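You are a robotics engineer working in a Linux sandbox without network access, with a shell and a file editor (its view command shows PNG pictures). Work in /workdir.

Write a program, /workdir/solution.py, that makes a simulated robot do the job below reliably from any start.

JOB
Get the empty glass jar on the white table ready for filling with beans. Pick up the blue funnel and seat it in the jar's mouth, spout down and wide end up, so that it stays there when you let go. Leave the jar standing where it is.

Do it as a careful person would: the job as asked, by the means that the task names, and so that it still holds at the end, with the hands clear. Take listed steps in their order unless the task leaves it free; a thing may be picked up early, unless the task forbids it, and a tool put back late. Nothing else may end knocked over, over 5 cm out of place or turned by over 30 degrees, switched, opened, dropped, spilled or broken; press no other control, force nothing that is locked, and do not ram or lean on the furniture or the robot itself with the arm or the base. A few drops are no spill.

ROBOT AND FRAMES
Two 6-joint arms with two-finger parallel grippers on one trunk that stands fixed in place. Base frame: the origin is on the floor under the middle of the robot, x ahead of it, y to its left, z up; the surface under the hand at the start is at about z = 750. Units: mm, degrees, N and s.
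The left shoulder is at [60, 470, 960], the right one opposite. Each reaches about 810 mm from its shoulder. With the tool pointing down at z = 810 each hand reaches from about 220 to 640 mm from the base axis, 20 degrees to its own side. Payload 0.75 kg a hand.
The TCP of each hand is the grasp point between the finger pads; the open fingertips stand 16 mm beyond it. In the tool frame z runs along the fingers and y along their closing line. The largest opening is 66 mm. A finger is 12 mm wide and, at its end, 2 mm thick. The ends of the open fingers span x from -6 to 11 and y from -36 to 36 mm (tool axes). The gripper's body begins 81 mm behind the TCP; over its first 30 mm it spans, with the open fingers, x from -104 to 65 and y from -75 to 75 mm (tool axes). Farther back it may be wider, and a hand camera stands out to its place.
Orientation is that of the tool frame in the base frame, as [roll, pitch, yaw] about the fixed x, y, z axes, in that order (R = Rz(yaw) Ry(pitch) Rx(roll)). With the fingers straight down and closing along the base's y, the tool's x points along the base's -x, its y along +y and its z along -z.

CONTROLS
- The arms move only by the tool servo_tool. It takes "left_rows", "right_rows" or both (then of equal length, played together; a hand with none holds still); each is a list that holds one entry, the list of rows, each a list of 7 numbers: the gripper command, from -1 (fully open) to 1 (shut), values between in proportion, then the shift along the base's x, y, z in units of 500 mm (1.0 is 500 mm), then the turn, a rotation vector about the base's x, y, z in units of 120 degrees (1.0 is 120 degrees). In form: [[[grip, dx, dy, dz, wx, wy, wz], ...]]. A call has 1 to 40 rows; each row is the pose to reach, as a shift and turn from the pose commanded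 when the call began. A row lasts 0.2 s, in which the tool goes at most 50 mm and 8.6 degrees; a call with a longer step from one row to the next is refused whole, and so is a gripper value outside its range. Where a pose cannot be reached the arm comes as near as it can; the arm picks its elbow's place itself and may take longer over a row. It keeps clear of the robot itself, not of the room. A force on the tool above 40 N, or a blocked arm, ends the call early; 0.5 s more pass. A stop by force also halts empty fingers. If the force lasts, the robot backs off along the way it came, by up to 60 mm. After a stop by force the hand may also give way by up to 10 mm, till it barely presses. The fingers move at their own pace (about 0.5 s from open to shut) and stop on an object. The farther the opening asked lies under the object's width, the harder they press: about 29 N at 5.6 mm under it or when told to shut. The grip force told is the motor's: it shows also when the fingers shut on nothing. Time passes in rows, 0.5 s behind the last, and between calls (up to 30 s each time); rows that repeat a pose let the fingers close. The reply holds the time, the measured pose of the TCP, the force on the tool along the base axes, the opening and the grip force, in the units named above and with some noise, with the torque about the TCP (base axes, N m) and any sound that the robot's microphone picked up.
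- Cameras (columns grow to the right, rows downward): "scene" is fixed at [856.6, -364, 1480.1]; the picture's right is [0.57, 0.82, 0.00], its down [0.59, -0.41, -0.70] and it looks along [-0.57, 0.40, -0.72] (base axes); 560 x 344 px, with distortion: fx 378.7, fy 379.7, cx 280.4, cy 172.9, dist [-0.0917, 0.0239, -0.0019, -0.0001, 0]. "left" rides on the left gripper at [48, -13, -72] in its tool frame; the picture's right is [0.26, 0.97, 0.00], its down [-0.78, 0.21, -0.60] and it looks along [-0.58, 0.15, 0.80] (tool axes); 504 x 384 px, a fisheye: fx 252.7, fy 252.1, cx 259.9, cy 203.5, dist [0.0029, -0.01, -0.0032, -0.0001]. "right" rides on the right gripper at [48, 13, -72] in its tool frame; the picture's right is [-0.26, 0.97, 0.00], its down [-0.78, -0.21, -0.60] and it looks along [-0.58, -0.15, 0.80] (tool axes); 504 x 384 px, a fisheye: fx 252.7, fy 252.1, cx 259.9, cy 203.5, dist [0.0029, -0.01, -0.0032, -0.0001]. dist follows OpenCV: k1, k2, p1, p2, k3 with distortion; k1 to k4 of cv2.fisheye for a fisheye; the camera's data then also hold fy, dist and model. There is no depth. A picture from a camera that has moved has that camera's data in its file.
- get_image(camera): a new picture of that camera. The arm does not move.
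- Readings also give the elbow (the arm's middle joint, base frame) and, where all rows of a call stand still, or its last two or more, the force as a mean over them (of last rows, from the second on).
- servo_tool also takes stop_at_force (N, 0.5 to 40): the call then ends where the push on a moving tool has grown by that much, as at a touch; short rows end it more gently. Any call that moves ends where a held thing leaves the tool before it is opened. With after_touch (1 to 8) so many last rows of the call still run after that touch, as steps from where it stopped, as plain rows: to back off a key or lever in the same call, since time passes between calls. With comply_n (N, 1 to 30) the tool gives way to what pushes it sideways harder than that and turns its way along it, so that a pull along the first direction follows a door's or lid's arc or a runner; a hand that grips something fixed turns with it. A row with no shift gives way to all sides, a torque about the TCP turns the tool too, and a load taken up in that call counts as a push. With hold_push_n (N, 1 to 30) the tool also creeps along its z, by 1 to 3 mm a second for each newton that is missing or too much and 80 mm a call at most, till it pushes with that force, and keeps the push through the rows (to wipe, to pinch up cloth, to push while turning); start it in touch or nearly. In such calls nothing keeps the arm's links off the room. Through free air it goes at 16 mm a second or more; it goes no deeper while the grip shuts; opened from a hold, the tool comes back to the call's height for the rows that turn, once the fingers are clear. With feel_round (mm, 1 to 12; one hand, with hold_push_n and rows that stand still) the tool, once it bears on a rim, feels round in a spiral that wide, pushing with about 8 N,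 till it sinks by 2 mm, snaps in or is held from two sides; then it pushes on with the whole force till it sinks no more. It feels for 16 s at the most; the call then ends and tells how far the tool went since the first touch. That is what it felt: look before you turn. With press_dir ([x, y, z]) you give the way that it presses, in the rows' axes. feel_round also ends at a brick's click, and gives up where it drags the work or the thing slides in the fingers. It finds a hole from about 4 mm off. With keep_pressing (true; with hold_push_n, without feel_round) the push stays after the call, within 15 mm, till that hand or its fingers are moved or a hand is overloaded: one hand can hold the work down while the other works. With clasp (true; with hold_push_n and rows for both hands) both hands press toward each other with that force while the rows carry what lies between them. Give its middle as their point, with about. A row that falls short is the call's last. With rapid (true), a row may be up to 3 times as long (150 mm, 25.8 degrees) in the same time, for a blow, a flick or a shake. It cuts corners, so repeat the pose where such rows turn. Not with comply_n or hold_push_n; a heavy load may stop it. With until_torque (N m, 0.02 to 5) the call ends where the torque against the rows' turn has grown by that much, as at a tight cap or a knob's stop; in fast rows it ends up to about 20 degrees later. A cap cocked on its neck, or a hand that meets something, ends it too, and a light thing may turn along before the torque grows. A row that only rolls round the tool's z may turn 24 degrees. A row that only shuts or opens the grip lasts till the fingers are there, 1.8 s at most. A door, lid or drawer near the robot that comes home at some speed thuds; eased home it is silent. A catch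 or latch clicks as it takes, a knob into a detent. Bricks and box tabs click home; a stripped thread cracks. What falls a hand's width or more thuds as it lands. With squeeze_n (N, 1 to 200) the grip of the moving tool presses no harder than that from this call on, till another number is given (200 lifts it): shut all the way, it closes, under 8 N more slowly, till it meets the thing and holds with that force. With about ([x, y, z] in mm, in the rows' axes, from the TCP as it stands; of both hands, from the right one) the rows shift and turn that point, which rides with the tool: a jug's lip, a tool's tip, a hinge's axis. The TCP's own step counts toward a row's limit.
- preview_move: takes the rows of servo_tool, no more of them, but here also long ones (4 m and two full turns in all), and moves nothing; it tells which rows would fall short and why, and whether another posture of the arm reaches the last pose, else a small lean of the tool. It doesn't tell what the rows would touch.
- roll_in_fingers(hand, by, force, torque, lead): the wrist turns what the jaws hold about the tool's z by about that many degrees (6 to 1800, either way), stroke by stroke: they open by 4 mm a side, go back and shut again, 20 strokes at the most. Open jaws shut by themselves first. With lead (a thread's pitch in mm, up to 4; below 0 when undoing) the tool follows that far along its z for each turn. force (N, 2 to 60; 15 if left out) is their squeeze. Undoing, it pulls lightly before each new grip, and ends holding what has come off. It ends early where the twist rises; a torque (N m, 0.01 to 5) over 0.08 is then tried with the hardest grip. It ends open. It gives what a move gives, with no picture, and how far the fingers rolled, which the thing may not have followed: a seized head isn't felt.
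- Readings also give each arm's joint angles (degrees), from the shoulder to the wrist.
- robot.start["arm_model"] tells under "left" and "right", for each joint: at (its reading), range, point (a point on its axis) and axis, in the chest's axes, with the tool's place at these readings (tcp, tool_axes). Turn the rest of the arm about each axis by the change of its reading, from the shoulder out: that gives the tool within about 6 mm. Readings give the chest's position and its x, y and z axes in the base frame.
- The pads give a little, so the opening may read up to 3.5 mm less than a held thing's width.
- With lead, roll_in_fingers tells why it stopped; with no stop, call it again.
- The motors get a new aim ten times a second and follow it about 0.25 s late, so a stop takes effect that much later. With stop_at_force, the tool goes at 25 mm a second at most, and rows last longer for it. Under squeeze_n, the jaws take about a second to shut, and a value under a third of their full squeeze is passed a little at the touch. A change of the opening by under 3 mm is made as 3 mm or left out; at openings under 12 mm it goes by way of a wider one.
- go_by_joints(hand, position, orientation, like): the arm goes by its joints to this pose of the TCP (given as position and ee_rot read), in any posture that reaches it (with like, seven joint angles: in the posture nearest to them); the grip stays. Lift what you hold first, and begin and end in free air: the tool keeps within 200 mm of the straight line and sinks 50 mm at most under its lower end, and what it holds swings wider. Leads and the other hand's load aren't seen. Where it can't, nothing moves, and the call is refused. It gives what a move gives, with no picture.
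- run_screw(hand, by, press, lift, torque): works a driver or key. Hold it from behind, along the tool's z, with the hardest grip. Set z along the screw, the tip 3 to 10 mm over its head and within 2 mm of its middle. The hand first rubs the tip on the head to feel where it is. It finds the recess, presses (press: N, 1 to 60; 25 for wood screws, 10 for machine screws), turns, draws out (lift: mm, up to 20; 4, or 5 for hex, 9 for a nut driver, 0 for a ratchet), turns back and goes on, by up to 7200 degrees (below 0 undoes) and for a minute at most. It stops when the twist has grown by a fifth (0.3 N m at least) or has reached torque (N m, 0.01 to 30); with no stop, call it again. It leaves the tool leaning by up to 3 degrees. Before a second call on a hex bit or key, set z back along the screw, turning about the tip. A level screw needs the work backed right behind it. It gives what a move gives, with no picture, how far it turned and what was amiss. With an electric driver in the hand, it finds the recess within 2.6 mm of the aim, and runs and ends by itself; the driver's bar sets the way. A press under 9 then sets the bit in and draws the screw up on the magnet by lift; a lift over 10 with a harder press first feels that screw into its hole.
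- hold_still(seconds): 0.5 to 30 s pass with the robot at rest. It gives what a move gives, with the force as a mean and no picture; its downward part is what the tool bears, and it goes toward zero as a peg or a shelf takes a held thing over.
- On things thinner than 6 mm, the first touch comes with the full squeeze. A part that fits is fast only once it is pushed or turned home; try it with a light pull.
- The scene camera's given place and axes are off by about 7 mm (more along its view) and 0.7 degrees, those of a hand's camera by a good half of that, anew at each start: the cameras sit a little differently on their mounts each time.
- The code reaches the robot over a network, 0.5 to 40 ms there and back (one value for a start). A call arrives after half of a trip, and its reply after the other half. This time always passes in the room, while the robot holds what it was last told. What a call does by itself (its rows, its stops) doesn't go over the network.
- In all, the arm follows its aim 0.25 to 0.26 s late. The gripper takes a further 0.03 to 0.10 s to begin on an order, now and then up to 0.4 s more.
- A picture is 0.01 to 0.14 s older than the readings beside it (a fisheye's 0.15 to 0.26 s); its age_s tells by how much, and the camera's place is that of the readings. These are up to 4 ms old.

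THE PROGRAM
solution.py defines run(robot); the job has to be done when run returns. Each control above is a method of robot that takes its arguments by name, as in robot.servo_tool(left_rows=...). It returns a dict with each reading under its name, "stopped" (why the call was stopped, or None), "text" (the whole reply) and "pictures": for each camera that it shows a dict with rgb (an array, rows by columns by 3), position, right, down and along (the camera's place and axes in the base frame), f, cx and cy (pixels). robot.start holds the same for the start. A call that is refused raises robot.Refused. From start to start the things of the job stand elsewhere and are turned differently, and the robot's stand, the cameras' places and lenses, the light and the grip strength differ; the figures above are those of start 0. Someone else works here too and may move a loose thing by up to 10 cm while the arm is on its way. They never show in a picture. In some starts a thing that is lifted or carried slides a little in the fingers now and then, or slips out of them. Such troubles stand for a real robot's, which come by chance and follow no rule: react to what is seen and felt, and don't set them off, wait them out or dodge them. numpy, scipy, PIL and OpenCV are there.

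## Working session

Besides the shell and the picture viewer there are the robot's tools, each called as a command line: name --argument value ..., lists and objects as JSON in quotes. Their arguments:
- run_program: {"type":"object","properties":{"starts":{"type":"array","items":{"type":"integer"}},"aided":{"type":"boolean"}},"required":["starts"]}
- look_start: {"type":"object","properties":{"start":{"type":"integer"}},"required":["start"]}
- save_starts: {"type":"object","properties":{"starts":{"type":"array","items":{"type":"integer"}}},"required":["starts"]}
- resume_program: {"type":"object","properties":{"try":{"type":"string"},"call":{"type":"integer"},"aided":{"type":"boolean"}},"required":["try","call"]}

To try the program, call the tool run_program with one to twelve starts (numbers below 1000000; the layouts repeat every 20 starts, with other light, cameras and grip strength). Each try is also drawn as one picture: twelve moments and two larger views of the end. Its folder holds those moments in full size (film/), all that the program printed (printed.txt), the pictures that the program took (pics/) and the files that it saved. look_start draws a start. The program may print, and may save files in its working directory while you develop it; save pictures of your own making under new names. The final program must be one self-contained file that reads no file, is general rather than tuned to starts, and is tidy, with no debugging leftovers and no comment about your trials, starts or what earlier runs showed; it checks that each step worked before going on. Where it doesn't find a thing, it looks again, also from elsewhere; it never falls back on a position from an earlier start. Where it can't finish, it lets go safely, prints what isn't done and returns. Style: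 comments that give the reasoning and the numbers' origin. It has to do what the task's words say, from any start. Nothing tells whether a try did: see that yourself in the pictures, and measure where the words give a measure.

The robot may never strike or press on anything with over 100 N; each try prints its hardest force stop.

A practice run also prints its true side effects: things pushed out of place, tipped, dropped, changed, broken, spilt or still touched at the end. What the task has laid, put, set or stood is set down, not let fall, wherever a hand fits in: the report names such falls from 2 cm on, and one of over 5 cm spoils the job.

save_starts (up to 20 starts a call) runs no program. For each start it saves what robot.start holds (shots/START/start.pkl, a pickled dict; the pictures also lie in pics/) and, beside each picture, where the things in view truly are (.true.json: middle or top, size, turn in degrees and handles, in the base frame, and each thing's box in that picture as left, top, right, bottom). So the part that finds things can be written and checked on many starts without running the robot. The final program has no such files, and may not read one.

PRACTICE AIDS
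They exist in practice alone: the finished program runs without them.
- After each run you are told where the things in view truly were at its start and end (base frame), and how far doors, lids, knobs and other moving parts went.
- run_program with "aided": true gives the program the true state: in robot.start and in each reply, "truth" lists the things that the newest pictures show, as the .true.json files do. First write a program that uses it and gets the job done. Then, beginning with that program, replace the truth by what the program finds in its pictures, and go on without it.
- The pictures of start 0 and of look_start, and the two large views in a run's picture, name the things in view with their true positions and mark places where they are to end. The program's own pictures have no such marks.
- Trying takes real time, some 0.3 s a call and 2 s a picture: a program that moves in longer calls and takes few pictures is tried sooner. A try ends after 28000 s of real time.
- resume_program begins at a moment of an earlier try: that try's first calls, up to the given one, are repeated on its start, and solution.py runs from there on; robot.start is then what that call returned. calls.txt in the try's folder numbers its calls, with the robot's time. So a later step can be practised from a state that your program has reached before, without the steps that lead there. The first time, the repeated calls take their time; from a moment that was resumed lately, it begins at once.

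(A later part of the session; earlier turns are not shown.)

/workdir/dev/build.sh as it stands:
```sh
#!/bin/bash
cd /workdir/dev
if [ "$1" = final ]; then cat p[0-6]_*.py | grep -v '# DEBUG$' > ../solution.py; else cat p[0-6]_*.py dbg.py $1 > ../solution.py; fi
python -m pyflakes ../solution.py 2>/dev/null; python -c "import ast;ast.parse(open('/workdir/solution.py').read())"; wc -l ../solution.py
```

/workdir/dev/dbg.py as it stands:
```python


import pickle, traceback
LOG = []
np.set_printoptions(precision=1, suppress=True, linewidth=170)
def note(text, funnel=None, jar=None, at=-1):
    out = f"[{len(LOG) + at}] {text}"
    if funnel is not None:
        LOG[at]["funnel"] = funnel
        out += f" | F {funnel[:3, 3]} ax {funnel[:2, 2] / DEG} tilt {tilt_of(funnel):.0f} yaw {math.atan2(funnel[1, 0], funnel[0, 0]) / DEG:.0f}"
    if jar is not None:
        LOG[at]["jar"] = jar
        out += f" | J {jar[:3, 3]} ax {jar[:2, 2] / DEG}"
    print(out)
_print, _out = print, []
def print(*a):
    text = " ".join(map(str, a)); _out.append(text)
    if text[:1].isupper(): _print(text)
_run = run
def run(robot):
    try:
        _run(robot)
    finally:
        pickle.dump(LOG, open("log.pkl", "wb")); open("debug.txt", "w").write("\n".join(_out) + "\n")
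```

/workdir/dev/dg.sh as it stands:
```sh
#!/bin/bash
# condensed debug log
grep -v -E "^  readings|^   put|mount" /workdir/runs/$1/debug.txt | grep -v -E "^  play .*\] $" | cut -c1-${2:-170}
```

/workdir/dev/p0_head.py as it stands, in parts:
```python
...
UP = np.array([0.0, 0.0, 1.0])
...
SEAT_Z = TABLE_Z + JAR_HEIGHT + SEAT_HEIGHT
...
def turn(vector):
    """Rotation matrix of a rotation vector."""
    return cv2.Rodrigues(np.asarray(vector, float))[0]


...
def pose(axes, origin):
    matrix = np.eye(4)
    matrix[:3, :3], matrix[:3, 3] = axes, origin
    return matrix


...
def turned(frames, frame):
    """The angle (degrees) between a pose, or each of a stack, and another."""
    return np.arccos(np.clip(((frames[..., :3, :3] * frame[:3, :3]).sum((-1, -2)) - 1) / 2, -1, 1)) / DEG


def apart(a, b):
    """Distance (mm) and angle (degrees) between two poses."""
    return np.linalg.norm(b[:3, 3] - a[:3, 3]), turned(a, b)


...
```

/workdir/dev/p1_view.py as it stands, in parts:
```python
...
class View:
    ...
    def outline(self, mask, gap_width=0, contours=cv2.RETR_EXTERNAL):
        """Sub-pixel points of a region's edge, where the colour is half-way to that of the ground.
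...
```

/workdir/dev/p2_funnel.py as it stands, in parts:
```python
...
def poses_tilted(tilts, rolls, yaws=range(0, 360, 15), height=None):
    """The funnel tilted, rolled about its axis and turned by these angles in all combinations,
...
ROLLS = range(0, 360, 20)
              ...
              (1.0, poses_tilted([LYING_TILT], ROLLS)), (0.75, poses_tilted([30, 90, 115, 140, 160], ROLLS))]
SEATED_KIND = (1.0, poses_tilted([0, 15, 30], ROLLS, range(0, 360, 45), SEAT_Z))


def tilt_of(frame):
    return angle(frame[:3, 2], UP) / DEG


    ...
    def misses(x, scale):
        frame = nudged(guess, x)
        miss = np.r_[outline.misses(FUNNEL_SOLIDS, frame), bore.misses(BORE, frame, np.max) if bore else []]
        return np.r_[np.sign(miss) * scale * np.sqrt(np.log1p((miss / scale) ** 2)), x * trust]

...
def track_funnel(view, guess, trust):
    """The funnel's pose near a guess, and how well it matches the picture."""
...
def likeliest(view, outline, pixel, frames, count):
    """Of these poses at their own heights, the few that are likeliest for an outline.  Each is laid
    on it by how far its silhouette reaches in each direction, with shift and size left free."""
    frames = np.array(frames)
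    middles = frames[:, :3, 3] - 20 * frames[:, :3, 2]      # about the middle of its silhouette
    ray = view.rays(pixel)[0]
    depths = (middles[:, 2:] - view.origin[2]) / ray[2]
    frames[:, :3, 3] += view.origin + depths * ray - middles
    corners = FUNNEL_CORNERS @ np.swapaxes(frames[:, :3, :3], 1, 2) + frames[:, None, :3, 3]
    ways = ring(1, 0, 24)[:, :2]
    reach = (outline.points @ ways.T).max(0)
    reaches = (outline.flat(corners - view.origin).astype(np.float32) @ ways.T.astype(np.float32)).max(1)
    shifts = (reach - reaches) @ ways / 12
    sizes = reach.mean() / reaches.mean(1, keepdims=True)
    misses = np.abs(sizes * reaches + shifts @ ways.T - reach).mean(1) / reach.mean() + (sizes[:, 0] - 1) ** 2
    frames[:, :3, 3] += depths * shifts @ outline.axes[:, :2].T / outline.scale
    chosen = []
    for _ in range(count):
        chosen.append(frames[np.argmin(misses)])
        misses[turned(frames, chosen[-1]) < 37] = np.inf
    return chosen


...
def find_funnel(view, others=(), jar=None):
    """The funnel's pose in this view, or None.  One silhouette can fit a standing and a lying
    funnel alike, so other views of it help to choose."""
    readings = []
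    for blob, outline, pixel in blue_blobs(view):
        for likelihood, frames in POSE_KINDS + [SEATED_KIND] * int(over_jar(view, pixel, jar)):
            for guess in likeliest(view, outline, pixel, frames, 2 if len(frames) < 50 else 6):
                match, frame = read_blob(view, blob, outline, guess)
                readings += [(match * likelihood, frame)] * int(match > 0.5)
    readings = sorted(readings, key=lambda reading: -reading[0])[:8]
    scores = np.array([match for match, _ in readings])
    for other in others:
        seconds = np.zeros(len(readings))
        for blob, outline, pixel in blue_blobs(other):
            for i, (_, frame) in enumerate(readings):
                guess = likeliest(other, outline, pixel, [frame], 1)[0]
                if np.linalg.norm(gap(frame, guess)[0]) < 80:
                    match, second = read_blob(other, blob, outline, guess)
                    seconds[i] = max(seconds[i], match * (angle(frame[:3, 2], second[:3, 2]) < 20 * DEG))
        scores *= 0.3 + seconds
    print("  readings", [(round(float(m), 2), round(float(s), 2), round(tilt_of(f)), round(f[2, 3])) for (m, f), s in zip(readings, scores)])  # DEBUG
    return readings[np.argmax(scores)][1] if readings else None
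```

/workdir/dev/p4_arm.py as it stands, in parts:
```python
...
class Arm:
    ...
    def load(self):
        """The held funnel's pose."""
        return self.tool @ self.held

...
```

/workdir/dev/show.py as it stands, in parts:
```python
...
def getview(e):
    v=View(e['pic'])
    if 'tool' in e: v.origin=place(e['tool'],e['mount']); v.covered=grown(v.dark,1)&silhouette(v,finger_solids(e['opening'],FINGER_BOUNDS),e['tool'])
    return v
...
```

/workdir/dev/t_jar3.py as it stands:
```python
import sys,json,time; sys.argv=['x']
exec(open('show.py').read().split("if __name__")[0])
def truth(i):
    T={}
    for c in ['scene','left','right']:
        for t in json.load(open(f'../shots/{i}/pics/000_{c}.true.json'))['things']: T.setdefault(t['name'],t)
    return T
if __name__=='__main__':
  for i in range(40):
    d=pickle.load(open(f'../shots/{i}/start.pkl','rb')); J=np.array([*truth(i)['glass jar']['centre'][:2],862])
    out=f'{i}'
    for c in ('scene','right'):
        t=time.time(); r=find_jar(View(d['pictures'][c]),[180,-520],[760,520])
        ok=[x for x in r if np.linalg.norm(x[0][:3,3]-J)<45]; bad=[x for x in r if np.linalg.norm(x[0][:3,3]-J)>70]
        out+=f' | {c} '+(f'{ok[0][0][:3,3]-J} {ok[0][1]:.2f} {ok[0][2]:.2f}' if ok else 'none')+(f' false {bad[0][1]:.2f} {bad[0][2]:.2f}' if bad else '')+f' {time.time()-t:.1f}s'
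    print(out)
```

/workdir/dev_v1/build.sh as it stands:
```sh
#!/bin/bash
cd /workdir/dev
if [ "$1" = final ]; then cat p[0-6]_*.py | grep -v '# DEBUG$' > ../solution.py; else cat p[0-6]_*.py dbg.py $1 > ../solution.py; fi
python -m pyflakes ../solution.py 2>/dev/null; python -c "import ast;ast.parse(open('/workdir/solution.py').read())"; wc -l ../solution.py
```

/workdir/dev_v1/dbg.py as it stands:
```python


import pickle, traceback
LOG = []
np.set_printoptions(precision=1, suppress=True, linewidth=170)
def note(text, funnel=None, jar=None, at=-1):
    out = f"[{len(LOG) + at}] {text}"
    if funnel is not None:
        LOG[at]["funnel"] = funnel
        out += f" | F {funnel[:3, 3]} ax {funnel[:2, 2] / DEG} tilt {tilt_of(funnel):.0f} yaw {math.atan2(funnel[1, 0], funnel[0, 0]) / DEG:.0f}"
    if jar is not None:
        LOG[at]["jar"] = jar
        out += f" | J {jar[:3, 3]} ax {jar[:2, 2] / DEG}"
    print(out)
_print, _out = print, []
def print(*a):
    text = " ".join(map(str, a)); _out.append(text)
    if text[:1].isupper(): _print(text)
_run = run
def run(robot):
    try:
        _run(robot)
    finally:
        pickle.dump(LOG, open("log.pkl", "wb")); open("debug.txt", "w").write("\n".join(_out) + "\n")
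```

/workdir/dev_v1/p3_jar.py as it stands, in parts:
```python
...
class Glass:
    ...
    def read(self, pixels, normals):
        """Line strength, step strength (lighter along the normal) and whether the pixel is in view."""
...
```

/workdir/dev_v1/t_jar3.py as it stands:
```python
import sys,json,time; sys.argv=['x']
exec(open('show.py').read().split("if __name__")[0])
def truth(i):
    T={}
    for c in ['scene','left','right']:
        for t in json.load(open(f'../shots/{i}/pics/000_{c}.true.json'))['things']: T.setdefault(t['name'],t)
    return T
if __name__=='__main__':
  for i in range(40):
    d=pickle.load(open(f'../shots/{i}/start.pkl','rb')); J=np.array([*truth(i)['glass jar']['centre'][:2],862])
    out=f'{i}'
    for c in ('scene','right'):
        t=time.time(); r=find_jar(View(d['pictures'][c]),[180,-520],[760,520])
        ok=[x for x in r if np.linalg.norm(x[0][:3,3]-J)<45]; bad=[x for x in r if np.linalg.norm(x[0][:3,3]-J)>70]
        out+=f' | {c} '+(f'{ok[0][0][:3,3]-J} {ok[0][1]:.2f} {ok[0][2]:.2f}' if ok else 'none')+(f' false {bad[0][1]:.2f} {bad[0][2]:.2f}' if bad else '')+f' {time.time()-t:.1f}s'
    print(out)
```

View /workdir/runs/017_start101/film.png

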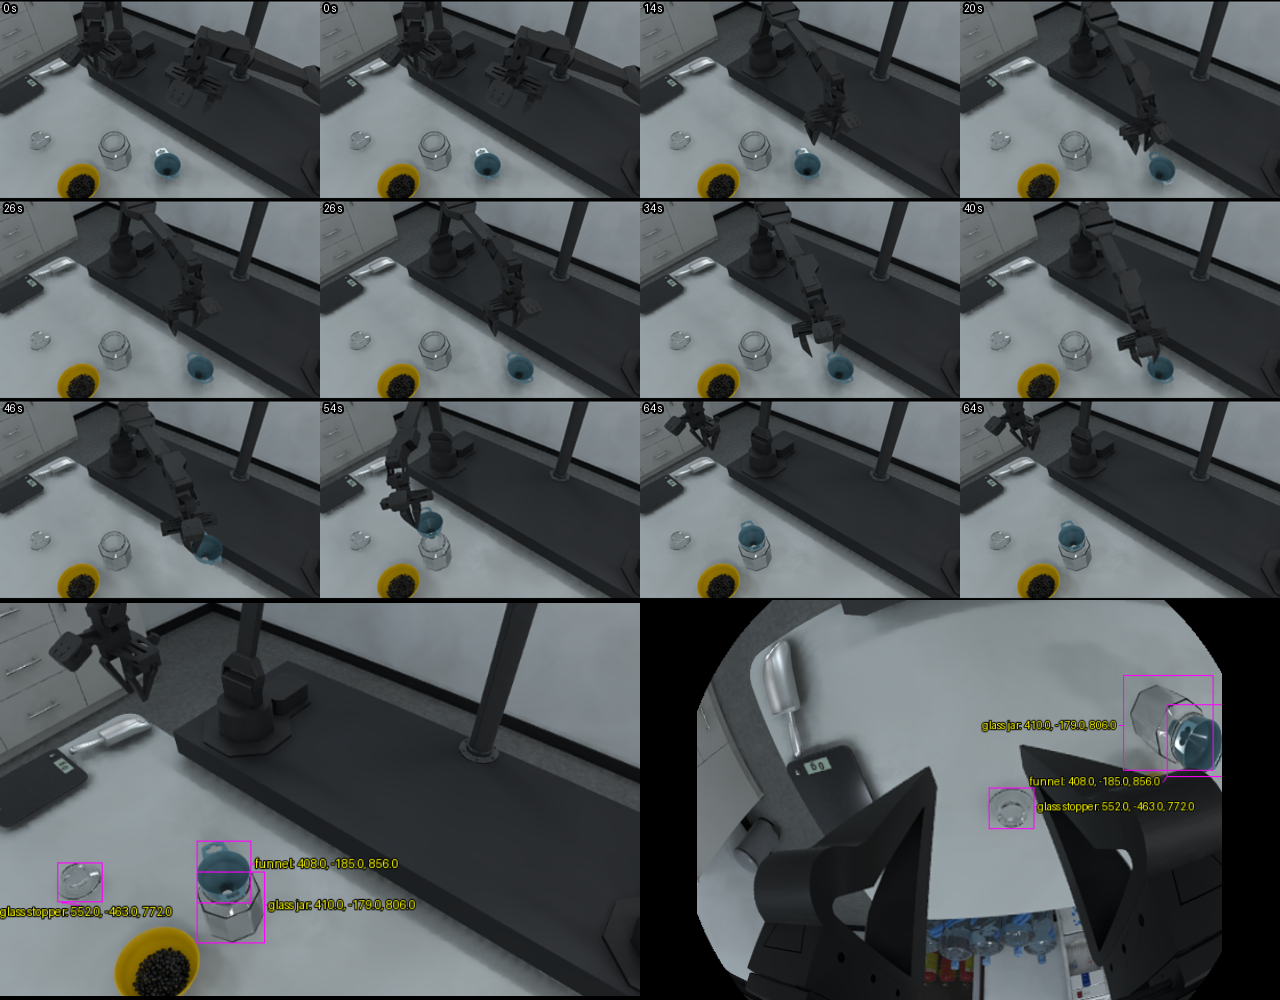

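```bash
cd /workdir/dev; cp ../solution.py /workdir/dev/final_v2.py; cat t_find.py t_cov2.py; ls ../runs | tail -30; cat ../runs/017_start101/calls.txt | head -30
```

```text
import sys,time; args=sys.argv[1:]; sys.argv=['x']
exec(open('show.py').read().split("if __name__")[0])
ims=[]
for a in args:
    run,_,idx=a.partition(':'); L=load(run)
    for i in eval(f'[{idx}]'):
        e=dict(L[i]); v=getview(e); t=time.time(); F=find_funnel(v); e['funnel']=F; e['jar']=None
        print(run,i,None if F is None else (F[:3,3],F[:3,2]/DEG,round(tilt_of(F))),round(time.time()-t,1)); ims.append(draw(e,f'{run[-7:]} {i}'))
sheet(ims,'/workdir/v/z.png',4,0.75)
exec(open('t_jar3.py').read().split("if __name__=='__main__':")[0]); exec(open('p5_plan.py').read())
class Rb: pass
rng=np.random.default_rng(0); cases=[]
for i in range(20):
    d=pickle.load(open(f'../shots/{i}/start.pkl','rb')); T=truth(i); rb=Rb(); rb.start=d
    arms=[Arm(rb,s,dict(d)) for s in('left','right')]
    V=[View(d['pictures'][c]) for c in('scene','left','right')]
    J=pose(np.eye(3),[*T['glass jar']['centre'][:2],862]); P=Planner(arms); P.jar=J; P.take_in(V)
    f=np.array(T['funnel']['centre'][:2]); n=0
    while n<40:
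        kind=n%2
        p=f+unit(rng.normal(size=2))*rng.uniform(30,100)+rng.normal(size=2)*20 if kind==0 else f+(J[:2,3]-f)*rng.uniform(0,1)+rng.normal(size=2)*70
        tilt=180 if kind and rng.random()<.15 else LYING_TILT
        ax=turn(UP*rng.uniform(0,6.3))@turn([0,tilt*DEG,0])@turn(UP*rng.uniform(0,6.3))
        F=pose(ax,[*(p+25*ax[:2,2]),750-(FUNNEL_POINTS@ax[2]).min()]); pts=place(F,FUNNEL_POINTS)
        if F[2,3]>799 or pts[:,0].min()<160 or np.linalg.norm(pts[:,:2]-J[:2,3],axis=1).min()<55 or P.clutter.query(pts[:,:2])[0].min()<5: continue
        F=nudged(F,np.r_[rng.normal(size=3)*7,rng.normal(size=3)*2.5]); F=shifted(F,UP*(750-lowest(F)))
        cases.append((kind,i,P,F)); n+=1
def feas(G,opening=None,sel=None):
    global opening_for
    keep=opening_for
    if opening: opening_for=lambda g:opening
    out=np.array([min(P.picking(a,F,G).min() for a in P.arms) if sel is None or sel[k] else 0 for k,(_,_,P,F) in enumerate(cases)])
    opening_for=keep; return out
K=np.array([c[0] for c in cases])
def rep(name,bad): print(f'{name:40s} moved {bad[K==0].mean():.3f} dropped {bad[K==1].mean():.3f}')
W=~np.isfinite(feas(WALL_GRASPS)); rep('wall',W)
S=~np.isfinite(feas(SPOUT_GRASPS,None,W)); rep('+spout',S)
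def sg(sl,step=10): return np.array([spout_grasp(b*DEG,s*DEG) for b in range(0,360,step) for s in sl])
base=(-60,-50,-40,40,50,60,70,80,90)
rep('opening 46',~np.isfinite(feas(SPOUT_GRASPS,46,S)))
rep('slant100',~np.isfinite(feas(sg(base+(100,)),None,S)))
rep('both',~np.isfinite(feas(sg(base+(100,)),46,S)))
G=sg(base+(100,75,85,65,-70,-80,-90,-100),5); S2=~np.isfinite(feas(G,46,S)); rep('both+neg',S2)
for k in np.flatnonzero(S2):
    kind,i,P,F=cases[k]; d=P.jar[:2,3]-F[:2,3]
    print(kind,i,F[:2,3].round(),'tilt',round(tilt_of(F)),'mouth',round(math.atan2(F[1,2],F[0,2])/DEG),'jar at',round(np.linalg.norm(d)),round(math.atan2(d[1],d[0])/DEG),'shoulders',[round(np.linalg.norm(F[:2,3]-a.shoulder[:2])) for a in P.arms])
print(arms[0].upper,arms[0].fore,arms[0].hand)
007_start2
007_start3
007_start4
007_start5
007_start6
007_start7
007_start8
007_start9
008_start11
008_start12
008_start13
008_start14
008_start15
009_start15
010_start11
011_start13
012_start14
013_start16
013_start17
013_start19
013_start20
013_start21
013_start22
014_start21
015_start20
016_start19
017_start100
017_start101
017_start102
017_start103
1 0.0 s get_image
2 0.1 s get_image
3 0.2 s get_image
4 9.9 s servo_tool
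5 12.8 s servo_tool
6 13.9 s servo_tool
7 13.9 s get_image
8 14.0 s get_image
9 17.4 s servo_tool
10 18.5 s servo_tool
11 18.5 s get_image
12 19.9 s servo_tool
13 20.8 s servo_tool
14 20.8 s get_image
15 22.0 s servo_tool
16 23.7 s servo_tool
17 24.8 s servo_tool
18 26.2 s servo_tool
19 26.2 s get_image
20 26.2 s get_image
21 26.3 s get_image
22 33.1 s servo_tool
23 34.4 s servo_tool
24 34.4 s get_image
25 34.5 s get_image
26 37.7 s servo_tool
27 38.9 s servo_tool
28 38.9 s get_image
29 40.5 s servo_tool
30 40.5 s get_image
```

```bash
cd /workdir/dev; ./dg.sh 014_start21 200 | head -40; python - <<'E'
import pickle
L=pickle.load(open('/workdir/runs/014_start21/log.pkl','rb'))
print([(i,e['cam']) for i,e in enumerate(L)][:30])
E
```

```text
Keys ['arm_model', 'pictures', 'chest position'] []
  find jar [ 407.1 -174.1  862. ] [-0.1 -0. ] 0.61
[2] survey | F [646.2 -10.5 788.8] ax [ 48.7 -15.9] tilt 63 yaw -122 | J [ 407.1 -174.1  862. ] ax [-0.1 -0. ]
  options [('left', 'direct', inf), ('right', 'direct', inf), ('left', 'lay', 6.77)]
  options [('left', 'direct', inf), ('right', 'direct', inf), ('left', 'lay', 6.77)]
[3] first look | F [656.6 -26.9 800.9] ax [ 40.4 -23.2] tilt 54 yaw 49
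  options [('left', 'direct', inf), ('right', 'direct', inf)]
Looking again: no grasp of the funnel is within reach
  find jar [ 407.1 -174.2  862. ] [-0.1 -0. ] 0.61
[6] survey | F [660.8 -27.2 799.9] ax [ 42.5 -24.9] tilt 59 yaw -132 | J [ 407.1 -174.2  862. ] ax [-0.1 -0. ]
  options [('left', 'direct', inf), ('right', 'direct', inf)]
  find jar [ 407.1 -174.2  862. ] [-0.1 -0. ] 0.62
  find jar [ 379.  -174.9  848.6] [-1.3 -2.9] 0.48
[11] survey | F [582.8 -29.8 830.3] ax [ 3.9 -4.8] tilt 6 yaw 145 | J [ 379.  -174.9  848.6] ax [-1.3 -2.9]
  options [('left', 'direct', 4.16), ('left', 'stand', 5.63), ('right', 'direct', 2.87), ('right', 'stand', 3.87)]
  options [('left', 'direct', 4.16), ('left', 'stand', 5.63), ('right', 'direct', 2.87), ('right', 'stand', 3.87)]
[13] first look | F [650.4 -16.9 799.9] ax [ 47.6 -17.2] tilt 62 yaw -124
  options [('left', 'direct', inf), ('right', 'direct', inf), ('left', 'lay', 7.28)]
[15] first look | F [660.9 -25.6 797.1] ax [ 42.2 -24.6] tilt 58 yaw -133
  options [('left', 'direct', inf), ('right', 'direct', inf)]
Looking again: no grasp of the funnel is within reach
  find jar [ 407.1 -174.2  862. ] [-0.1 -0. ] 0.61
[18] survey | F [659.7 -25.8 798.9] ax [ 42.  -24.1] tilt 58 yaw -133 | J [ 407.1 -174.2  862. ] ax [-0.1 -0. ]
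  options [('left', 'direct', inf), ('right', 'direct', inf)]
  find jar [ 407.1 -174.2  862. ] [-0.1 -0. ] 0.61
  find jar [ 379.  -175.2  849.2] [-1.4 -2.7] 0.48
[23] survey | F [624.  -44.4 804.4] ax [ 38.9 -22.3] tilt 51 yaw 143 | J [ 379.  -175.2  849.2] ax [-1.4 -2.7]
  options [('left', 'direct', inf), ('right', 'direct', inf)]
  find jar [ 404.2 -171.   859.4] [ 1.7 -1.9] 0.47
[25] survey | F [642.9  -7.2 791.1] ax [ 48.3 -16.6] tilt 63 yaw -123 | J [ 404.2 -171.   859.4] ax [ 1.7 -1.9]
  options [('left', 'direct', inf), ('right', 'direct', inf), ('left', 'lay', 6.32)]
  options [('left', 'direct', inf), ('right', 'direct', inf), ('left', 'lay', 6.32)]
[27] first look | F [657.9 -27.  800.5] ax [ 40.7 -23.7] tilt 55 yaw 49
  options [('left', 'direct', inf), ('right', 'direct', inf)]
Looking again: no grasp of the funnel is within reach
  find jar [ 407.1 -174.2  862. ] [-0.1 -0. ] 0.61
[30] survey | F [657.3 -27.1 801.2] ax [ 40.4 -23.7] tilt 55 yaw 48 | J [ 407.1 -174.2  862. ] ax [-0.1 -0. ]
  options [('left', 'direct', inf), ('right', 'direct', inf)]
  find jar [ 407.1 -174.2  862. ] [-0.1 -0. ] 0.62
  find jar [ 379.2 -175.4  848.9] [-1.2 -2.6] 0.46
[(0, 'scene'), (1, 'left'), (2, 'right'), (3, 'left'), (4, 'scene'), (5, 'scene'), (6, 'left'), (7, 'right'), (8, 'scene'), (9, 'left'), (10, 'right'), (11, 'left'), (12, 'scene'), (13, 'right'), (14, 'scene'), (15, 'left'), (16, 'scene'), (17, 'scene'), (18, 'left'), (19, 'right'), (20, 'scene'), (21, 'left'), (22, 'right'), (23, 'left'), (24, 'scene'), (25, 'right'), (26, 'scene'), (27, 'left'), (28, 'scene'), (29, 'scene')]
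```

```bash
cd /workdir/dev; cp p2_funnel.py /tmp/p2_old.py; python - <<'E'
s=open('p2_funnel.py').read()
s=s.replace('''SEATED_KIND = (1.0, poses_tilted([0, 15, 30], ROLLS, range(0, 360, 45), SEAT_Z))
''','''SEATED_KIND = (1.0, poses_tilted([0, 15, 30], ROLLS, range(0, 360, 45), SEAT_Z))
TABS_SWAPPED = pose(turn(UP * math.pi), 0)
''')
s=s.replace('''    """Of these poses at their own heights, the few that are likeliest for an outline.  Each is laid
    on it by how far its silhouette reaches in each direction, with shift and size left free."""''','''    """Of these poses at their own heights, the few that are likeliest for an outline.  Each is laid
    on it by how far its silhouette reaches in each direction, with shift and size left free.  That
    is too rough to tell the tabs apart, so each is followed by its twin with the tabs swapped."""''')
s=s.replace('''        chosen.append(frames[np.argmin(misses)])
        misses[turned(frames, chosen[-1]) < 37] = np.inf
''','''        best = frames[np.argmin(misses)]
        for twin in (best, best @ TABS_SWAPPED):
            chosen.append(twin)
            misses[turned(frames, twin) < 37] = np.inf
''')
s=s.replace("likeliest(view, outline, pixel, frames, 2 if len(frames) < 50 else 6)","likeliest(view, outline, pixel, frames, 1 if len(frames) < 50 else 4)")
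open('p2_funnel.py','w').write(s)
E
cat > t_cmp.py <<'E'
import sys,time,glob,re; sys.argv=['x']
from multiprocessing import Pool
exec(open('show.py').read().split("if __name__")[0])
print_=print
def print(*a): pass
old=dict(globals()); exec(open('/tmp/p2_old.py').read(),old)
def job(a):
    run,i=a; L=load(run); v=getview(L[i]); out=[]
    for ff in (old['find_funnel'],find_funnel):
        t=time.time(); F=ff(v); t=time.time()-t
        out.append((F,track_funnel(v,F,[.25,.25,.25,.8,.8,.5])[1] if F is not None else 0,t))
    return run,i,L[i]['cam'],out
cases=[]
for d in sorted(glob.glob('/workdir/runs/01[0-6]*/debug.txt')):
    run=d.split('/')[-2]
    for m in re.finditer(r'^\[(\d+)\] (first look|survey)',open(d).read(),re.M): cases.append((run,int(m[1])))
cases=[c for c in cases if not(c[0]=='014_start21' and c[1]>40) and not (c[0]=='013_start21' and c[1]>60)]
print_(len(cases)); T=[]
with Pool(8) as p:
    for run,i,cam,((A,ma,ta),(B,mb,tb)) in p.imap(job,cases):
        T.append((ta,tb))
        if (A is None)!=(B is None) or (A is not None and np.greater(apart(A,B),(6,6)).any()):
            print_(run,i,cam,*[(None if F is None else (F[:3,3],round(tilt_of(F))),round(float(m),2)) for F,m in((A,ma),(B,mb))], None if A is None or B is None else round(turned(A,B)))
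print_(np.mean(T,0))
E
nproc; OMP_NUM_THREADS=1 timeout 560 python t_cmp.py
```

```text
2
205
011_start13 3 left ((array([369.3,  31.4, 803. ]), 51), 0.59) ((array([366.9,  13.3, 782.1]), 132), 0.86) 120
012_start14 0 scene ((array([182.4,  32. , 802.6]), 61), 0.79) ((array([185.8,  35.3, 809.1]), 61), 0.79) 141
013_start16 39 scene ((array([287.3,  33.2, 795.4]), 61), 0.77) ((array([287.5,  32.9, 795. ]), 62), 0.8) 175
013_start16 140 scene ((array([ 281.3, -102.5,  799.3]), 55), 0.86) ((array([ 281.3, -102.5,  799.3]), 55), 0.86) 179
013_start17 7 scene ((array([313.6, 206.3, 798.9]), 60), 0.91) ((array([313.6, 206.5, 797.8]), 60), 0.9) 7
013_start19 94 scene ((array([ 444.9, -196.7,  797.1]), 61), 0.79) ((array([ 447.4, -194. ,  800.6]), 60), 0.78) 6
013_start19 111 scene ((array([ 443.9, -197.3,  795.8]), 62), 0.77) ((array([ 446.7, -194.3,  799.7]), 61), 0.75) 6
013_start19 116 scene ((array([ 446.7, -194.4,  799.6]), 61), 0.78) ((array([ 442.1, -199. ,  793.6]), 61), 0.79) 2
013_start20 30 scene ((array([401.6, 102. , 800.9]), 61), 0.87) ((array([402.4, 108.3, 796. ]), 62), 0.88) 2
013_start20 110 right ((array([ 382.6, -223.7,  788.4]), 50), 0.56) ((array([ 383.6, -235.6,  778.5]), 116), 0.58) 144
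013_start20 159 right ((array([ 382.1, -224.2,  788.3]), 50), 0.56) ((array([ 375.3, -230.1,  781.9]), 57), 0.57) 8
013_start21 10 scene ((array([377.6, -59.8, 801. ]), 63), 0.87) ((array([377.5, -59.1, 799.5]), 61), 0.88) 166
013_start21 26 left ((array([627. , -43.2, 803.3]), 52), 0.82) ((array([633.6, -46.6, 795.4]), 53), 0.8) 11
013_start21 40 left ((array([628.4, -44. , 798.8]), 54), 0.77) ((array([633.1, -45.5, 794.5]), 55), 0.77) 8
013_start21 52 left ((array([627.2, -41.5, 805.5]), 52), 0.77) ((array([635.6, -43.6, 797.9]), 54), 0.73) 2
013_start22 29 scene ((array([399.8,  47.1, 797.8]), 62), 0.87) ((array([401.1,  45.6, 799.8]), 62), 0.87) 37
013_start22 61 scene ((array([224.2, -43.5, 802.5]), 61), 0.8) ((array([226.2, -45.4, 805.1]), 61), 0.82) 19
013_start22 72 scene ((array([223.1, -42.6, 801.6]), 61), 0.74) ((array([222.5, -42.1, 800.9]), 61), 0.76) 97
014_start21 11 left ((array([582.8, -29.8, 830.3]), 6), 0.68) ((array([556. , -26.1, 834.6]), 4), 0.66) 44
014_start21 23 left ((array([624. , -44.4, 804.4]), 51), 0.85) ((array([631.1, -46.1, 797.6]), 53), 0.83) 3
014_start21 30 left ((array([657.3, -27.1, 801.2]), 55), 0.69) ((array([658.6, -27.4, 800. ]), 57), 0.66) 179
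014_start21 35 left ((array([625.6, -45. , 803.2]), 51), 0.83) ((array([634.3, -46.5, 794.5]), 54), 0.82) 3
[4.2 5.2]
```

```bash
cd /workdir/dev; python t_find.py 011_start13:3 013_start20:110,159 014_start21:3 | grep -v readings; ./dg.sh 011_start13 | head -12; grep -n -E "^\[(10[0-9]|11[0-9])\]|Dropped" ../runs/013_start20/debug.txt | cut -c1-160
```

```text
011_start13 3 (array([366.9,  13.3, 782.1]), array([ 28.1, -31.6, -38.7]), 132) 1.1
013_start20 110 (array([ 383.6, -235.6,  778.5]), array([-12.1, -50.1, -25. ]), 116) 1.1
013_start20 159 (array([ 375.3, -230.1,  781.9]), array([-26.3,  40.2,  31.3]), 57) 1.1
014_start21 3 (array([657.1, -27. , 800.6]), array([ 40.8, -23.2,  32.9]), 55) 1.1
Keys ['arm_model', 'pictures', 'chest position'] []
  find jar [416.7 -61.1 862.1] [0. 0.] 0.53
[0] survey | F [368.   10.7 777.6] ax [ 29.7 -27.9] tilt 135 yaw 28 | J [416.7 -61.1 862.1] ax [0. 0.]
  options [('left', 'direct', inf), ('right', 'direct', inf), ('left', 'lay', 4.25), ('right', 'lay', 5.3)]
  options [('left', 'direct', inf), ('right', 'direct', inf), ('left', 'lay', 4.25), ('right', 'lay', 5.3)]
  find jar None None 0.32
[3] first look | F [366.3  15.3 781.2] ax [ 25.2 -19.3] tilt 146 yaw 24
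  options [('left', 'direct', inf), ('right', 'direct', inf), ('left', 'lay', 4.03), ('right', 'lay', 5.32)]
[5] close in 80 match 0.50 moved [5.1 3.5] | F [368.9  12.1 778.3] ax [ 23.8 -17.4] tilt 149 yaw 26
[6] close in 42 match 0.77 moved [ 4.3 18.3] | F [369.9  13.9 782. ] ax [ 28.6 -31.4] tilt 132 yaw 27
Looking again: the funnel is not where it was a moment ago
  find jar [416.7 -61.1 862.1] [0. 0.] 0.53
88:Dropped from [400. 160.] to [383.0, 53.0, 777.0] tilt 61 yaw -35.0
184:Dropped from [440. 100.] to [428.0, -26.0, 777.0] tilt 61 yaw -131.0
269:Dropped from [ 380. -280.] to [383.0, -255.0, 777.0] tilt 61 yaw 160.0
302:[102] survey | F [ 402.7 -216.7  800.8] ax [30.9 40.3] tilt 62 yaw 154 | J [ 489.2 -152.4  862.4] ax [-0. -0.]
311:[105] first look | F [ 385.8 -228.3  783. ] ax [33.2 37.3] tilt 61 yaw 159
317:[107] survey | F [ 402.7 -216.5  800.5] ax [30.8 40.4] tilt 62 yaw 154 | J [ 489.2 -152.4  862.4] ax [-0. -0.]
327:[110] first look | F [ 382.6 -223.7  788.4] ax [-20.2  39. ] tilt 50 yaw 23
336:[112] first look | F [ 388.2 -227.5  786.5] ax [31.9 39.3] tilt 62 yaw -17
342:[114] survey | F [ 402.8 -216.5  800.5] ax [31.  40.3] tilt 62 yaw 154 | J [ 489.2 -152.4  862.4] ax [-0. -0.]
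352:[117] first look | F [ 388.4 -224.7  785.9] ax [26.3 43.4] tilt 62 yaw 165
358:[119] survey | F [ 402.6 -217.   800.9] ax [30.8 40.4] tilt 63 yaw 155 | J [ 489.2 -152.4  862.4] ax [-0. -0.]
```

View /workdir/v/z.png

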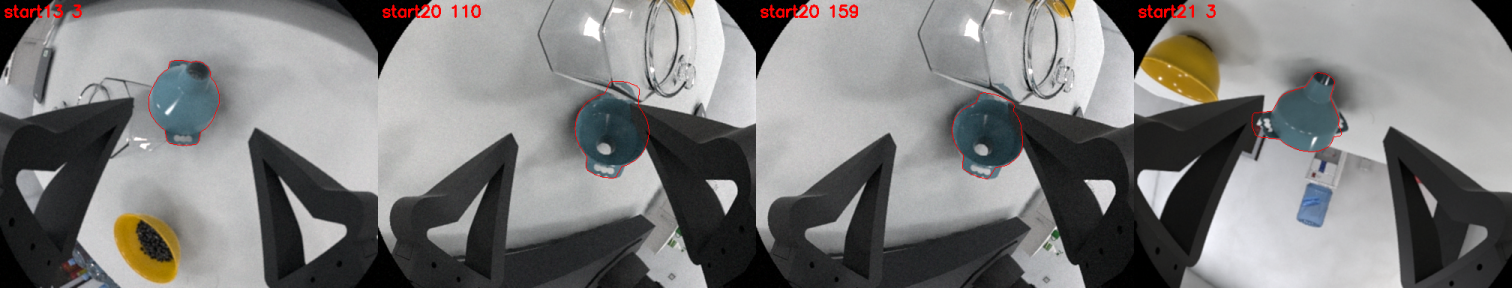

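```bash
cd /workdir/dev; ./build.sh; cat > sum.py <<'E'
import sys,re,glob
for d in sorted(glob.glob(f'/workdir/runs/{sys.argv[1]}*/debug.txt')):
    t=open(d).read(); name=d.split('/')[-2]
    seated=re.findall(r'seated match (\S+) error (\S+) (\S+) (\S+)',t)
    holds=[float(x) for x in re.findall(r'hold match (\S+)',t)]
    slid=[max(map(abs,map(float,m.split()))) for m in re.findall(r'slid \[.*?\] \[(.*?)\]',t)]
    close=[float(x) for x in re.findall(r'close in \d+ match (\S+)',t)]
    found=[float(x) for x in re.findall(r'jar h \S+ found (\S+)',t)]
    F=[max(map(abs,eval(m))) for m in re.findall(r' F (\[[-\d., ]+,[-\d., ]+\]) q',t)]
    print(name,'seated',seated,'minhold',min(holds,default=0),'maxslid',max(slid,default=0),'minclose',min(close,default=0),'minjar',min(found,default=0),'Fmax',max(F,default=0),'puts',len(re.findall(r'put: ',t)),'last' if 'last look' in t else 'NOLAST')
E
```

```text
1301 ../solution.py
```

run_program --starts '[104,105,106,107,108,109,110,111,112,113,114,115]'

```text
start 104: the program ran to its end; ended at 58 s after 46 calls; force stops 0; side effects: none; picture: runs/018_start104/film.png
truly, at the start (base frame, mm): funnel middle [313.0, 214.0, 786.0], turned 175.0 degrees; jar top [399.0, -41.0, 756.0], turned 48.0 degrees; glass jar middle [399.0, -41.0, 806.0], turned 48.0 degrees; bowl middle [475.0, 515.0, 779.0], turned -90.0 degrees; sponge middle [315.0, 516.0, 766.0]; bowl middle [602.0, -32.0, 779.0], turned -90.0 degrees
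truly, at the end (base frame, mm): funnel middle [396.0, -43.0, 855.0], turned 49.0 degrees; jar top [399.0, -41.0, 756.0], turned 48.0 degrees; bowl middle [475.0, 515.0, 779.0], turned -90.0 degrees; glass stopper middle [502.0, -463.0, 772.0], turned -90.0 degrees
The funnel sits in the jar's mouth.

start 105: the program ran to its end; ended at 89 s after 61 calls; force stops 0; side effects: none; picture: runs/018_start105/film.png
truly, at the start (base frame, mm): funnel middle [422.0, 243.0, 786.0], turned -44.0 degrees; glass jar middle [456.0, 10.0, 806.0], turned -29.0 degrees; sponge middle [415.0, 566.0, 766.0]; bowl middle [575.0, 565.0, 779.0], turned -90.0 degrees
truly, at the end (base frame, mm): funnel middle [455.0, 11.0, 856.0], turned 37.0 degrees; jar top [456.0, 10.0, 756.0], turned -29.0 degrees; sponge middle [415.0, 566.0, 766.0]; flour scoop middle [292.0, -745.0, 771.0], turned -10.0 degrees; bowl middle [575.0, 565.0, 779.0], turned -90.0 degrees; glass stopper middle [602.0, -413.0, 772.0], turned -90.0 degrees
Looking again: the funnel is not where it was a moment ago
The funnel sits in the jar's mouth.

start 106: the program ran to its end; ended at 185 s after 159 calls; force stops 0; side effects: none; picture: runs/018_start106/film.png
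truly, at the start (base frame, mm): funnel middle [563.0, 96.0, 786.0], turned -66.0 degrees; glass jar middle [478.0, -139.0, 806.0], turned -177.0 degrees; glass stopper middle [502.0, -413.0, 772.0], turned -90.0 degrees; bowl middle [664.0, -135.0, 779.0], turned -90.0 degrees
truly, at the end (base frame, mm): funnel middle [485.0, -152.0, 855.0], turned 69.0 degrees; jar top [485.0, -151.0, 756.0], turned -177.0 degrees; sponge middle [315.0, 566.0, 766.0]; bowl middle [475.0, 565.0, 779.0], turned -90.0 degrees; glass stopper middle [502.0, -413.0, 772.0], turned -90.0 degrees; flour scoop middle [192.0, -745.0, 771.0], turned -10.0 degrees; kitchen scale middle [419.0, -746.0, 759.0], turned -92.0 degrees
truly, parts that move: kitchen scale tare button slides from 0 (shut) to 2 (open) mm: -0 at the start, -0 to -0 on the way, -0 at the end
Looking again: the funnel does not sit well
Looking again: the funnel is not where it was a moment ago
The funnel sits in the jar's mouth.

start 107: the program ran to its end; ended at 126 s after 110 calls; force stops 0; side effects: none; picture: runs/018_start107/film.png
truly, at the start (base frame, mm): funnel middle [551.0, 139.0, 786.0], turned -74.0 degrees; glass jar middle [561.0, -65.0, 806.0], turned 91.0 degrees; glass stopper middle [552.0, -413.0, 772.0], turned -90.0 degrees
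truly, at the end (base frame, mm): funnel middle [561.0, -60.0, 855.0], turned -90.0 degrees; sponge middle [365.0, 566.0, 766.0]; bowl middle [525.0, 565.0, 779.0], turned -90.0 degrees; glass stopper middle [552.0, -413.0, 772.0], turned -90.0 degrees; flour scoop middle [242.0, -745.0, 771.0], turned -10.0 degrees
truly, parts that move: kitchen scale tare button slides from 0 (shut) to 2 (open) mm: -0 at the start, -0 to -0 on the way, -0 at the end
Looking again: the funnel is not where it was a moment ago
The funnel sits in the jar's mouth.

start 108: the program ran to its end; ended at 49 s after 40 calls; force stops 0; side effects: none; picture: runs/018_start108/film.png
truly, at the start (base frame, mm): funnel middle [339.0, 252.0, 786.0], turned -1.0 degrees; glass jar middle [443.0, 112.0, 806.0], turned 60.0 degrees; sponge middle [315.0, 516.0, 766.0]; bowl middle [475.0, 515.0, 779.0], turned -90.0 degrees; bowl middle [602.0, -30.0, 779.0], turned -90.0 degrees
truly, at the end (base frame, mm): funnel middle [438.0, 114.0, 856.0], turned -39.0 degrees; jar top [443.0, 112.0, 756.0], turned 60.0 degrees; sponge middle [315.0, 516.0, 766.0]; bowl middle [475.0, 515.0, 779.0], turned -90.0 degrees; glass stopper middle [502.0, -463.0, 772.0], turned -90.0 degrees
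The funnel sits in the jar's mouth.

start 109: the program ran to its end; ended at 47 s after 35 calls; force stops 0; side effects: none; picture: runs/018_start109/film.png
truly, at the start (base frame, mm): funnel middle [471.0, -45.0, 786.0], turned -54.0 degrees; jar top [347.0, -227.0, 756.0], turned 6.0 degrees; glass jar middle [347.0, -227.0, 806.0], turned 6.0 degrees; glass stopper middle [502.0, -413.0, 772.0], turned -90.0 degrees
truly, at the end (base frame, mm): funnel middle [345.0, -224.0, 855.0], turned -59.0 degrees; sponge middle [315.0, 566.0, 766.0]; bowl middle [475.0, 565.0, 779.0], turned -90.0 degrees; glass stopper middle [502.0, -413.0, 772.0], turned -90.0 degrees; glass jar middle [347.0, -227.0, 806.0], turned 6.0 degrees; flour scoop middle [192.0, -745.0, 771.0], turned -10.0 degrees; kitchen scale middle [419.0, -746.0, 759.0], turned -92.0 degrees; kitchen scale tare button middle [331.0, -798.0, 769.0], slid to -0.0 (shut 0.0, open 2.0)
truly, parts that move: kitchen scale tare button slides from 0 (shut) to 2 (open) mm: -0 at the start, -0 to -0 on the way, -0 at the end
The funnel sits in the jar's mouth.

start 110: the program ran to its end; ended at 53 s after 39 calls; force stops 0; side effects: none; picture: runs/018_start110/film.png
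truly, at the start (base frame, mm): funnel middle [301.0, -101.0, 786.0], turned -98.0 degrees; glass jar middle [437.0, -174.0, 806.0], turned -95.0 degrees; glass stopper middle [502.0, -463.0, 772.0], turned -90.0 degrees; bowl middle [562.0, -185.0, 779.0], turned -90.0 degrees
truly, at the end (base frame, mm): funnel middle [438.0, -170.0, 855.0], turned -95.0 degrees; sponge middle [315.0, 516.0, 766.0]; bowl middle [475.0, 515.0, 779.0], turned -90.0 degrees; glass stopper middle [502.0, -463.0, 772.0], turned -90.0 degrees; glass jar middle [437.0, -174.0, 806.0], turned -95.0 degrees
The funnel sits in the jar's mouth.

start 111: the program ran to its end; ended at 50 s after 39 calls; force stops 0; side effects: none; picture: runs/018_start111/film.png
truly, at the start (base frame, mm): funnel middle [445.0, 36.0, 786.0], turned -45.0 degrees; jar top [363.0, -179.0, 756.0], turned 146.0 degrees; glass jar middle [363.0, -179.0, 806.0], turned 146.0 degrees; bowl middle [532.0, -185.0, 779.0], turned -90.0 degrees
truly, at the end (base frame, mm): funnel middle [359.0, -176.0, 856.0], turned -44.0 degrees; sponge middle [315.0, 516.0, 766.0]; bowl middle [475.0, 515.0, 779.0], turned -90.0 degrees; glass stopper middle [502.0, -463.0, 772.0], turned -90.0 degrees; glass jar middle [363.0, -179.0, 806.0], turned 146.0 degrees
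The funnel sits in the jar's mouth.

start 112: the program ran to its end; ended at 46 s after 37 calls; force stops 0; side effects: none; picture: runs/018_start112/film.png
truly, at the start (base frame, mm): funnel middle [502.0, 185.0, 786.0], turned 1.0 degrees; glass jar middle [391.0, 62.0, 806.0], turned -96.0 degrees
truly, at the end (base frame, mm): funnel middle [387.0, 62.0, 856.0], turned 6.0 degrees; jar top [391.0, 62.0, 756.0], turned -96.0 degrees; sponge middle [365.0, 566.0, 766.0]; bowl middle [525.0, 565.0, 779.0], turned -90.0 degrees; glass stopper middle [552.0, -413.0, 772.0], turned -90.0 degrees; flour scoop middle [242.0, -745.0, 771.0], turned -10.0 degrees; kitchen scale middle [469.0, -746.0, 759.0], turned -92.0 degrees; kitchen scale tare button middle [382.0, -798.0, 769.0], slid to -0.0 (shut 0.0, open 2.0)
truly, parts that move: kitchen scale tare button slides from 0 (shut) to 2 (open) mm: -0 at the start, -0 to -0 on the way, -0 at the end
The funnel sits in the jar's mouth.

start 113: the program ran to its end; ended at 69 s after 59 calls; force stops 0; side effects: none; picture: runs/018_start113/film.png
truly, at the start (base frame, mm): funnel middle [528.0, 327.0, 786.0], turned -82.0 degrees; jar top [411.0, -55.0, 756.0], turned -63.0 degrees; glass jar middle [411.0, -55.0, 806.0], turned -63.0 degrees; bowl middle [475.0, 615.0, 779.0], turned -90.0 degrees; sponge middle [315.0, 616.0, 766.0]; bowl middle [602.0, 37.0, 779.0], turned -90.0 degrees
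truly, at the end (base frame, mm): funnel middle [412.0, -48.0, 856.0], turned -123.0 degrees; jar top [411.0, -54.0, 756.0], turned -63.0 degrees; sponge middle [315.0, 616.0, 766.0]; bowl middle [475.0, 615.0, 779.0], turned -90.0 degrees; glass stopper middle [502.0, -363.0, 772.0], turned -90.0 degrees; flour scoop middle [192.0, -695.0, 771.0], turned -10.0 degrees; kitchen scale middle [419.0, -696.0, 759.0], turned -92.0 degrees; kitchen scale tare button middle [331.0, -748.0, 769.0], slid to -0.0 (shut 0.0, open 2.0)
truly, parts that move: kitchen scale tare button slides from 0 (shut) to 2 (open) mm: -0 at the start, -0 to -0 on the way, -0 at the end
The funnel sits in the jar's mouth.

start 114: the program ran to its end; ended at 99 s after 84 calls; force stops 0; side effects: none; picture: runs/018_start114/film.png
truly, at the start (base frame, mm): funnel middle [455.0, 88.0, 786.0], turned 132.0 degrees; jar top [339.0, -217.0, 756.0], turned -53.0 degrees; glass jar middle [339.0, -217.0, 806.0], turned -53.0 degrees; bowl middle [569.0, -135.0, 779.0], turned -90.0 degrees
truly, at the end (base frame, mm): funnel middle [340.0, -221.0, 856.0], turned 122.0 degrees; sponge middle [415.0, 566.0, 766.0]; glass jar middle [339.0, -217.0, 806.0], turned -53.0 degrees; flour scoop middle [292.0, -745.0, 771.0], turned -10.0 degrees; glass stopper middle [602.0, -413.0, 772.0], turned -90.0 degrees; bowl middle [575.0, 565.0, 779.0], turned -90.0 degrees
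The funnel sits in the jar's mouth.

start 115: the program ran to its end; ended at 45 s after 35 calls; force stops 0; side effects: none; picture: runs/018_start115/film.png
truly, at the start (base frame, mm): funnel middle [275.0, 33.0, 786.0], turned -154.0 degrees; jar top [273.0, -184.0, 756.0], turned -126.0 degrees; glass jar middle [273.0, -184.0, 806.0], turned -126.0 degrees; bowl middle [470.0, -185.0, 779.0], turned -90.0 degrees; glass stopper middle [552.0, -463.0, 772.0], turned -90.0 degrees
truly, at the end (base frame, mm): funnel middle [277.0, -181.0, 856.0], turned -153.0 degrees; jar top [273.0, -184.0, 756.0], turned -126.0 degrees; sponge middle [365.0, 516.0, 766.0]; bowl middle [525.0, 515.0, 779.0], turned -90.0 degrees; glass stopper middle [552.0, -463.0, 772.0], turned -90.0 degrees; glass jar middle [273.0, -184.0, 806.0], turned -126.0 degrees; bowl middle [470.0, -185.0, 779.0], turned -90.0 degrees; flour scoop middle [242.0, -795.0, 771.0], turned -10.0 degrees
The funnel sits in the jar's mouth.
```

```bash
cd /workdir/dev; python sum.py 018
```

```text
018_start104 seated [('0.83', '2.0', '3.5', '-2.9')] minhold 0.7 maxslid 2.9 minclose 0.79 minjar 0.35 Fmax 21.3 puts 0 last
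018_start105 seated [('0.80', '6.7', '3.8', '-4.0')] minhold 0.73 maxslid 3.5 minclose 0.07 minjar 0.49 Fmax 23.7 puts 0 last
018_start106 seated [('0.91', '12.5', '6.8', '6.6'), ('0.90', '6.5', '6.2', '-4.9')] minhold 0.75 maxslid 7.6 minclose 0.29 minjar 0.39 Fmax 21.4 puts 6 last
018_start107 seated [('0.84', '2.5', '3.5', '0.4')] minhold 0.84 maxslid 4.9 minclose 0.25 minjar 0.37 Fmax 27.2 puts 9 last
018_start108 seated [('0.84', '2.2', '4.3', '-2.0')] minhold 0.76 maxslid 2.7 minclose 0.88 minjar 0.44 Fmax 20.9 puts 0 last
018_start109 seated [('0.86', '3.0', '3.7', '-0.8')] minhold 0.73 maxslid 2.7 minclose 0.86 minjar 0.54 Fmax 16.5 puts 0 last
018_start110 seated [('0.76', '3.0', '5.4', '0.3')] minhold 0.7 maxslid 3.2 minclose 0.67 minjar 0.44 Fmax 17.8 puts 0 last
018_start111 seated [('0.79', '1.2', '3.8', '-0.5')] minhold 0.86 maxslid 3.2 minclose 0.83 minjar 0.41 Fmax 18.3 puts 0 last
018_start112 seated [('0.82', '2.6', '1.4', '-1.0')] minhold 0.84 maxslid 4.7 minclose 0.89 minjar 0.45 Fmax 16.6 puts 0 last
018_start113 seated [('0.89', '1.8', '4.7', '-1.6')] minhold 0.83 maxslid 2.4 minclose 0.92 minjar 0.3 Fmax 31.8 puts 0 last
018_start114 seated [('0.79', '2.4', '3.9', '-4.2')] minhold 0.84 maxslid 3.6 minclose 0.8 minjar 0.52 Fmax 21.6 puts 8 last
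018_start115 seated [('0.86', '2.9', '1.0', '1.4')] minhold 0.85 maxslid 2.8 minclose 0.87 minjar 0.43 Fmax 16.9 puts 0 last
```

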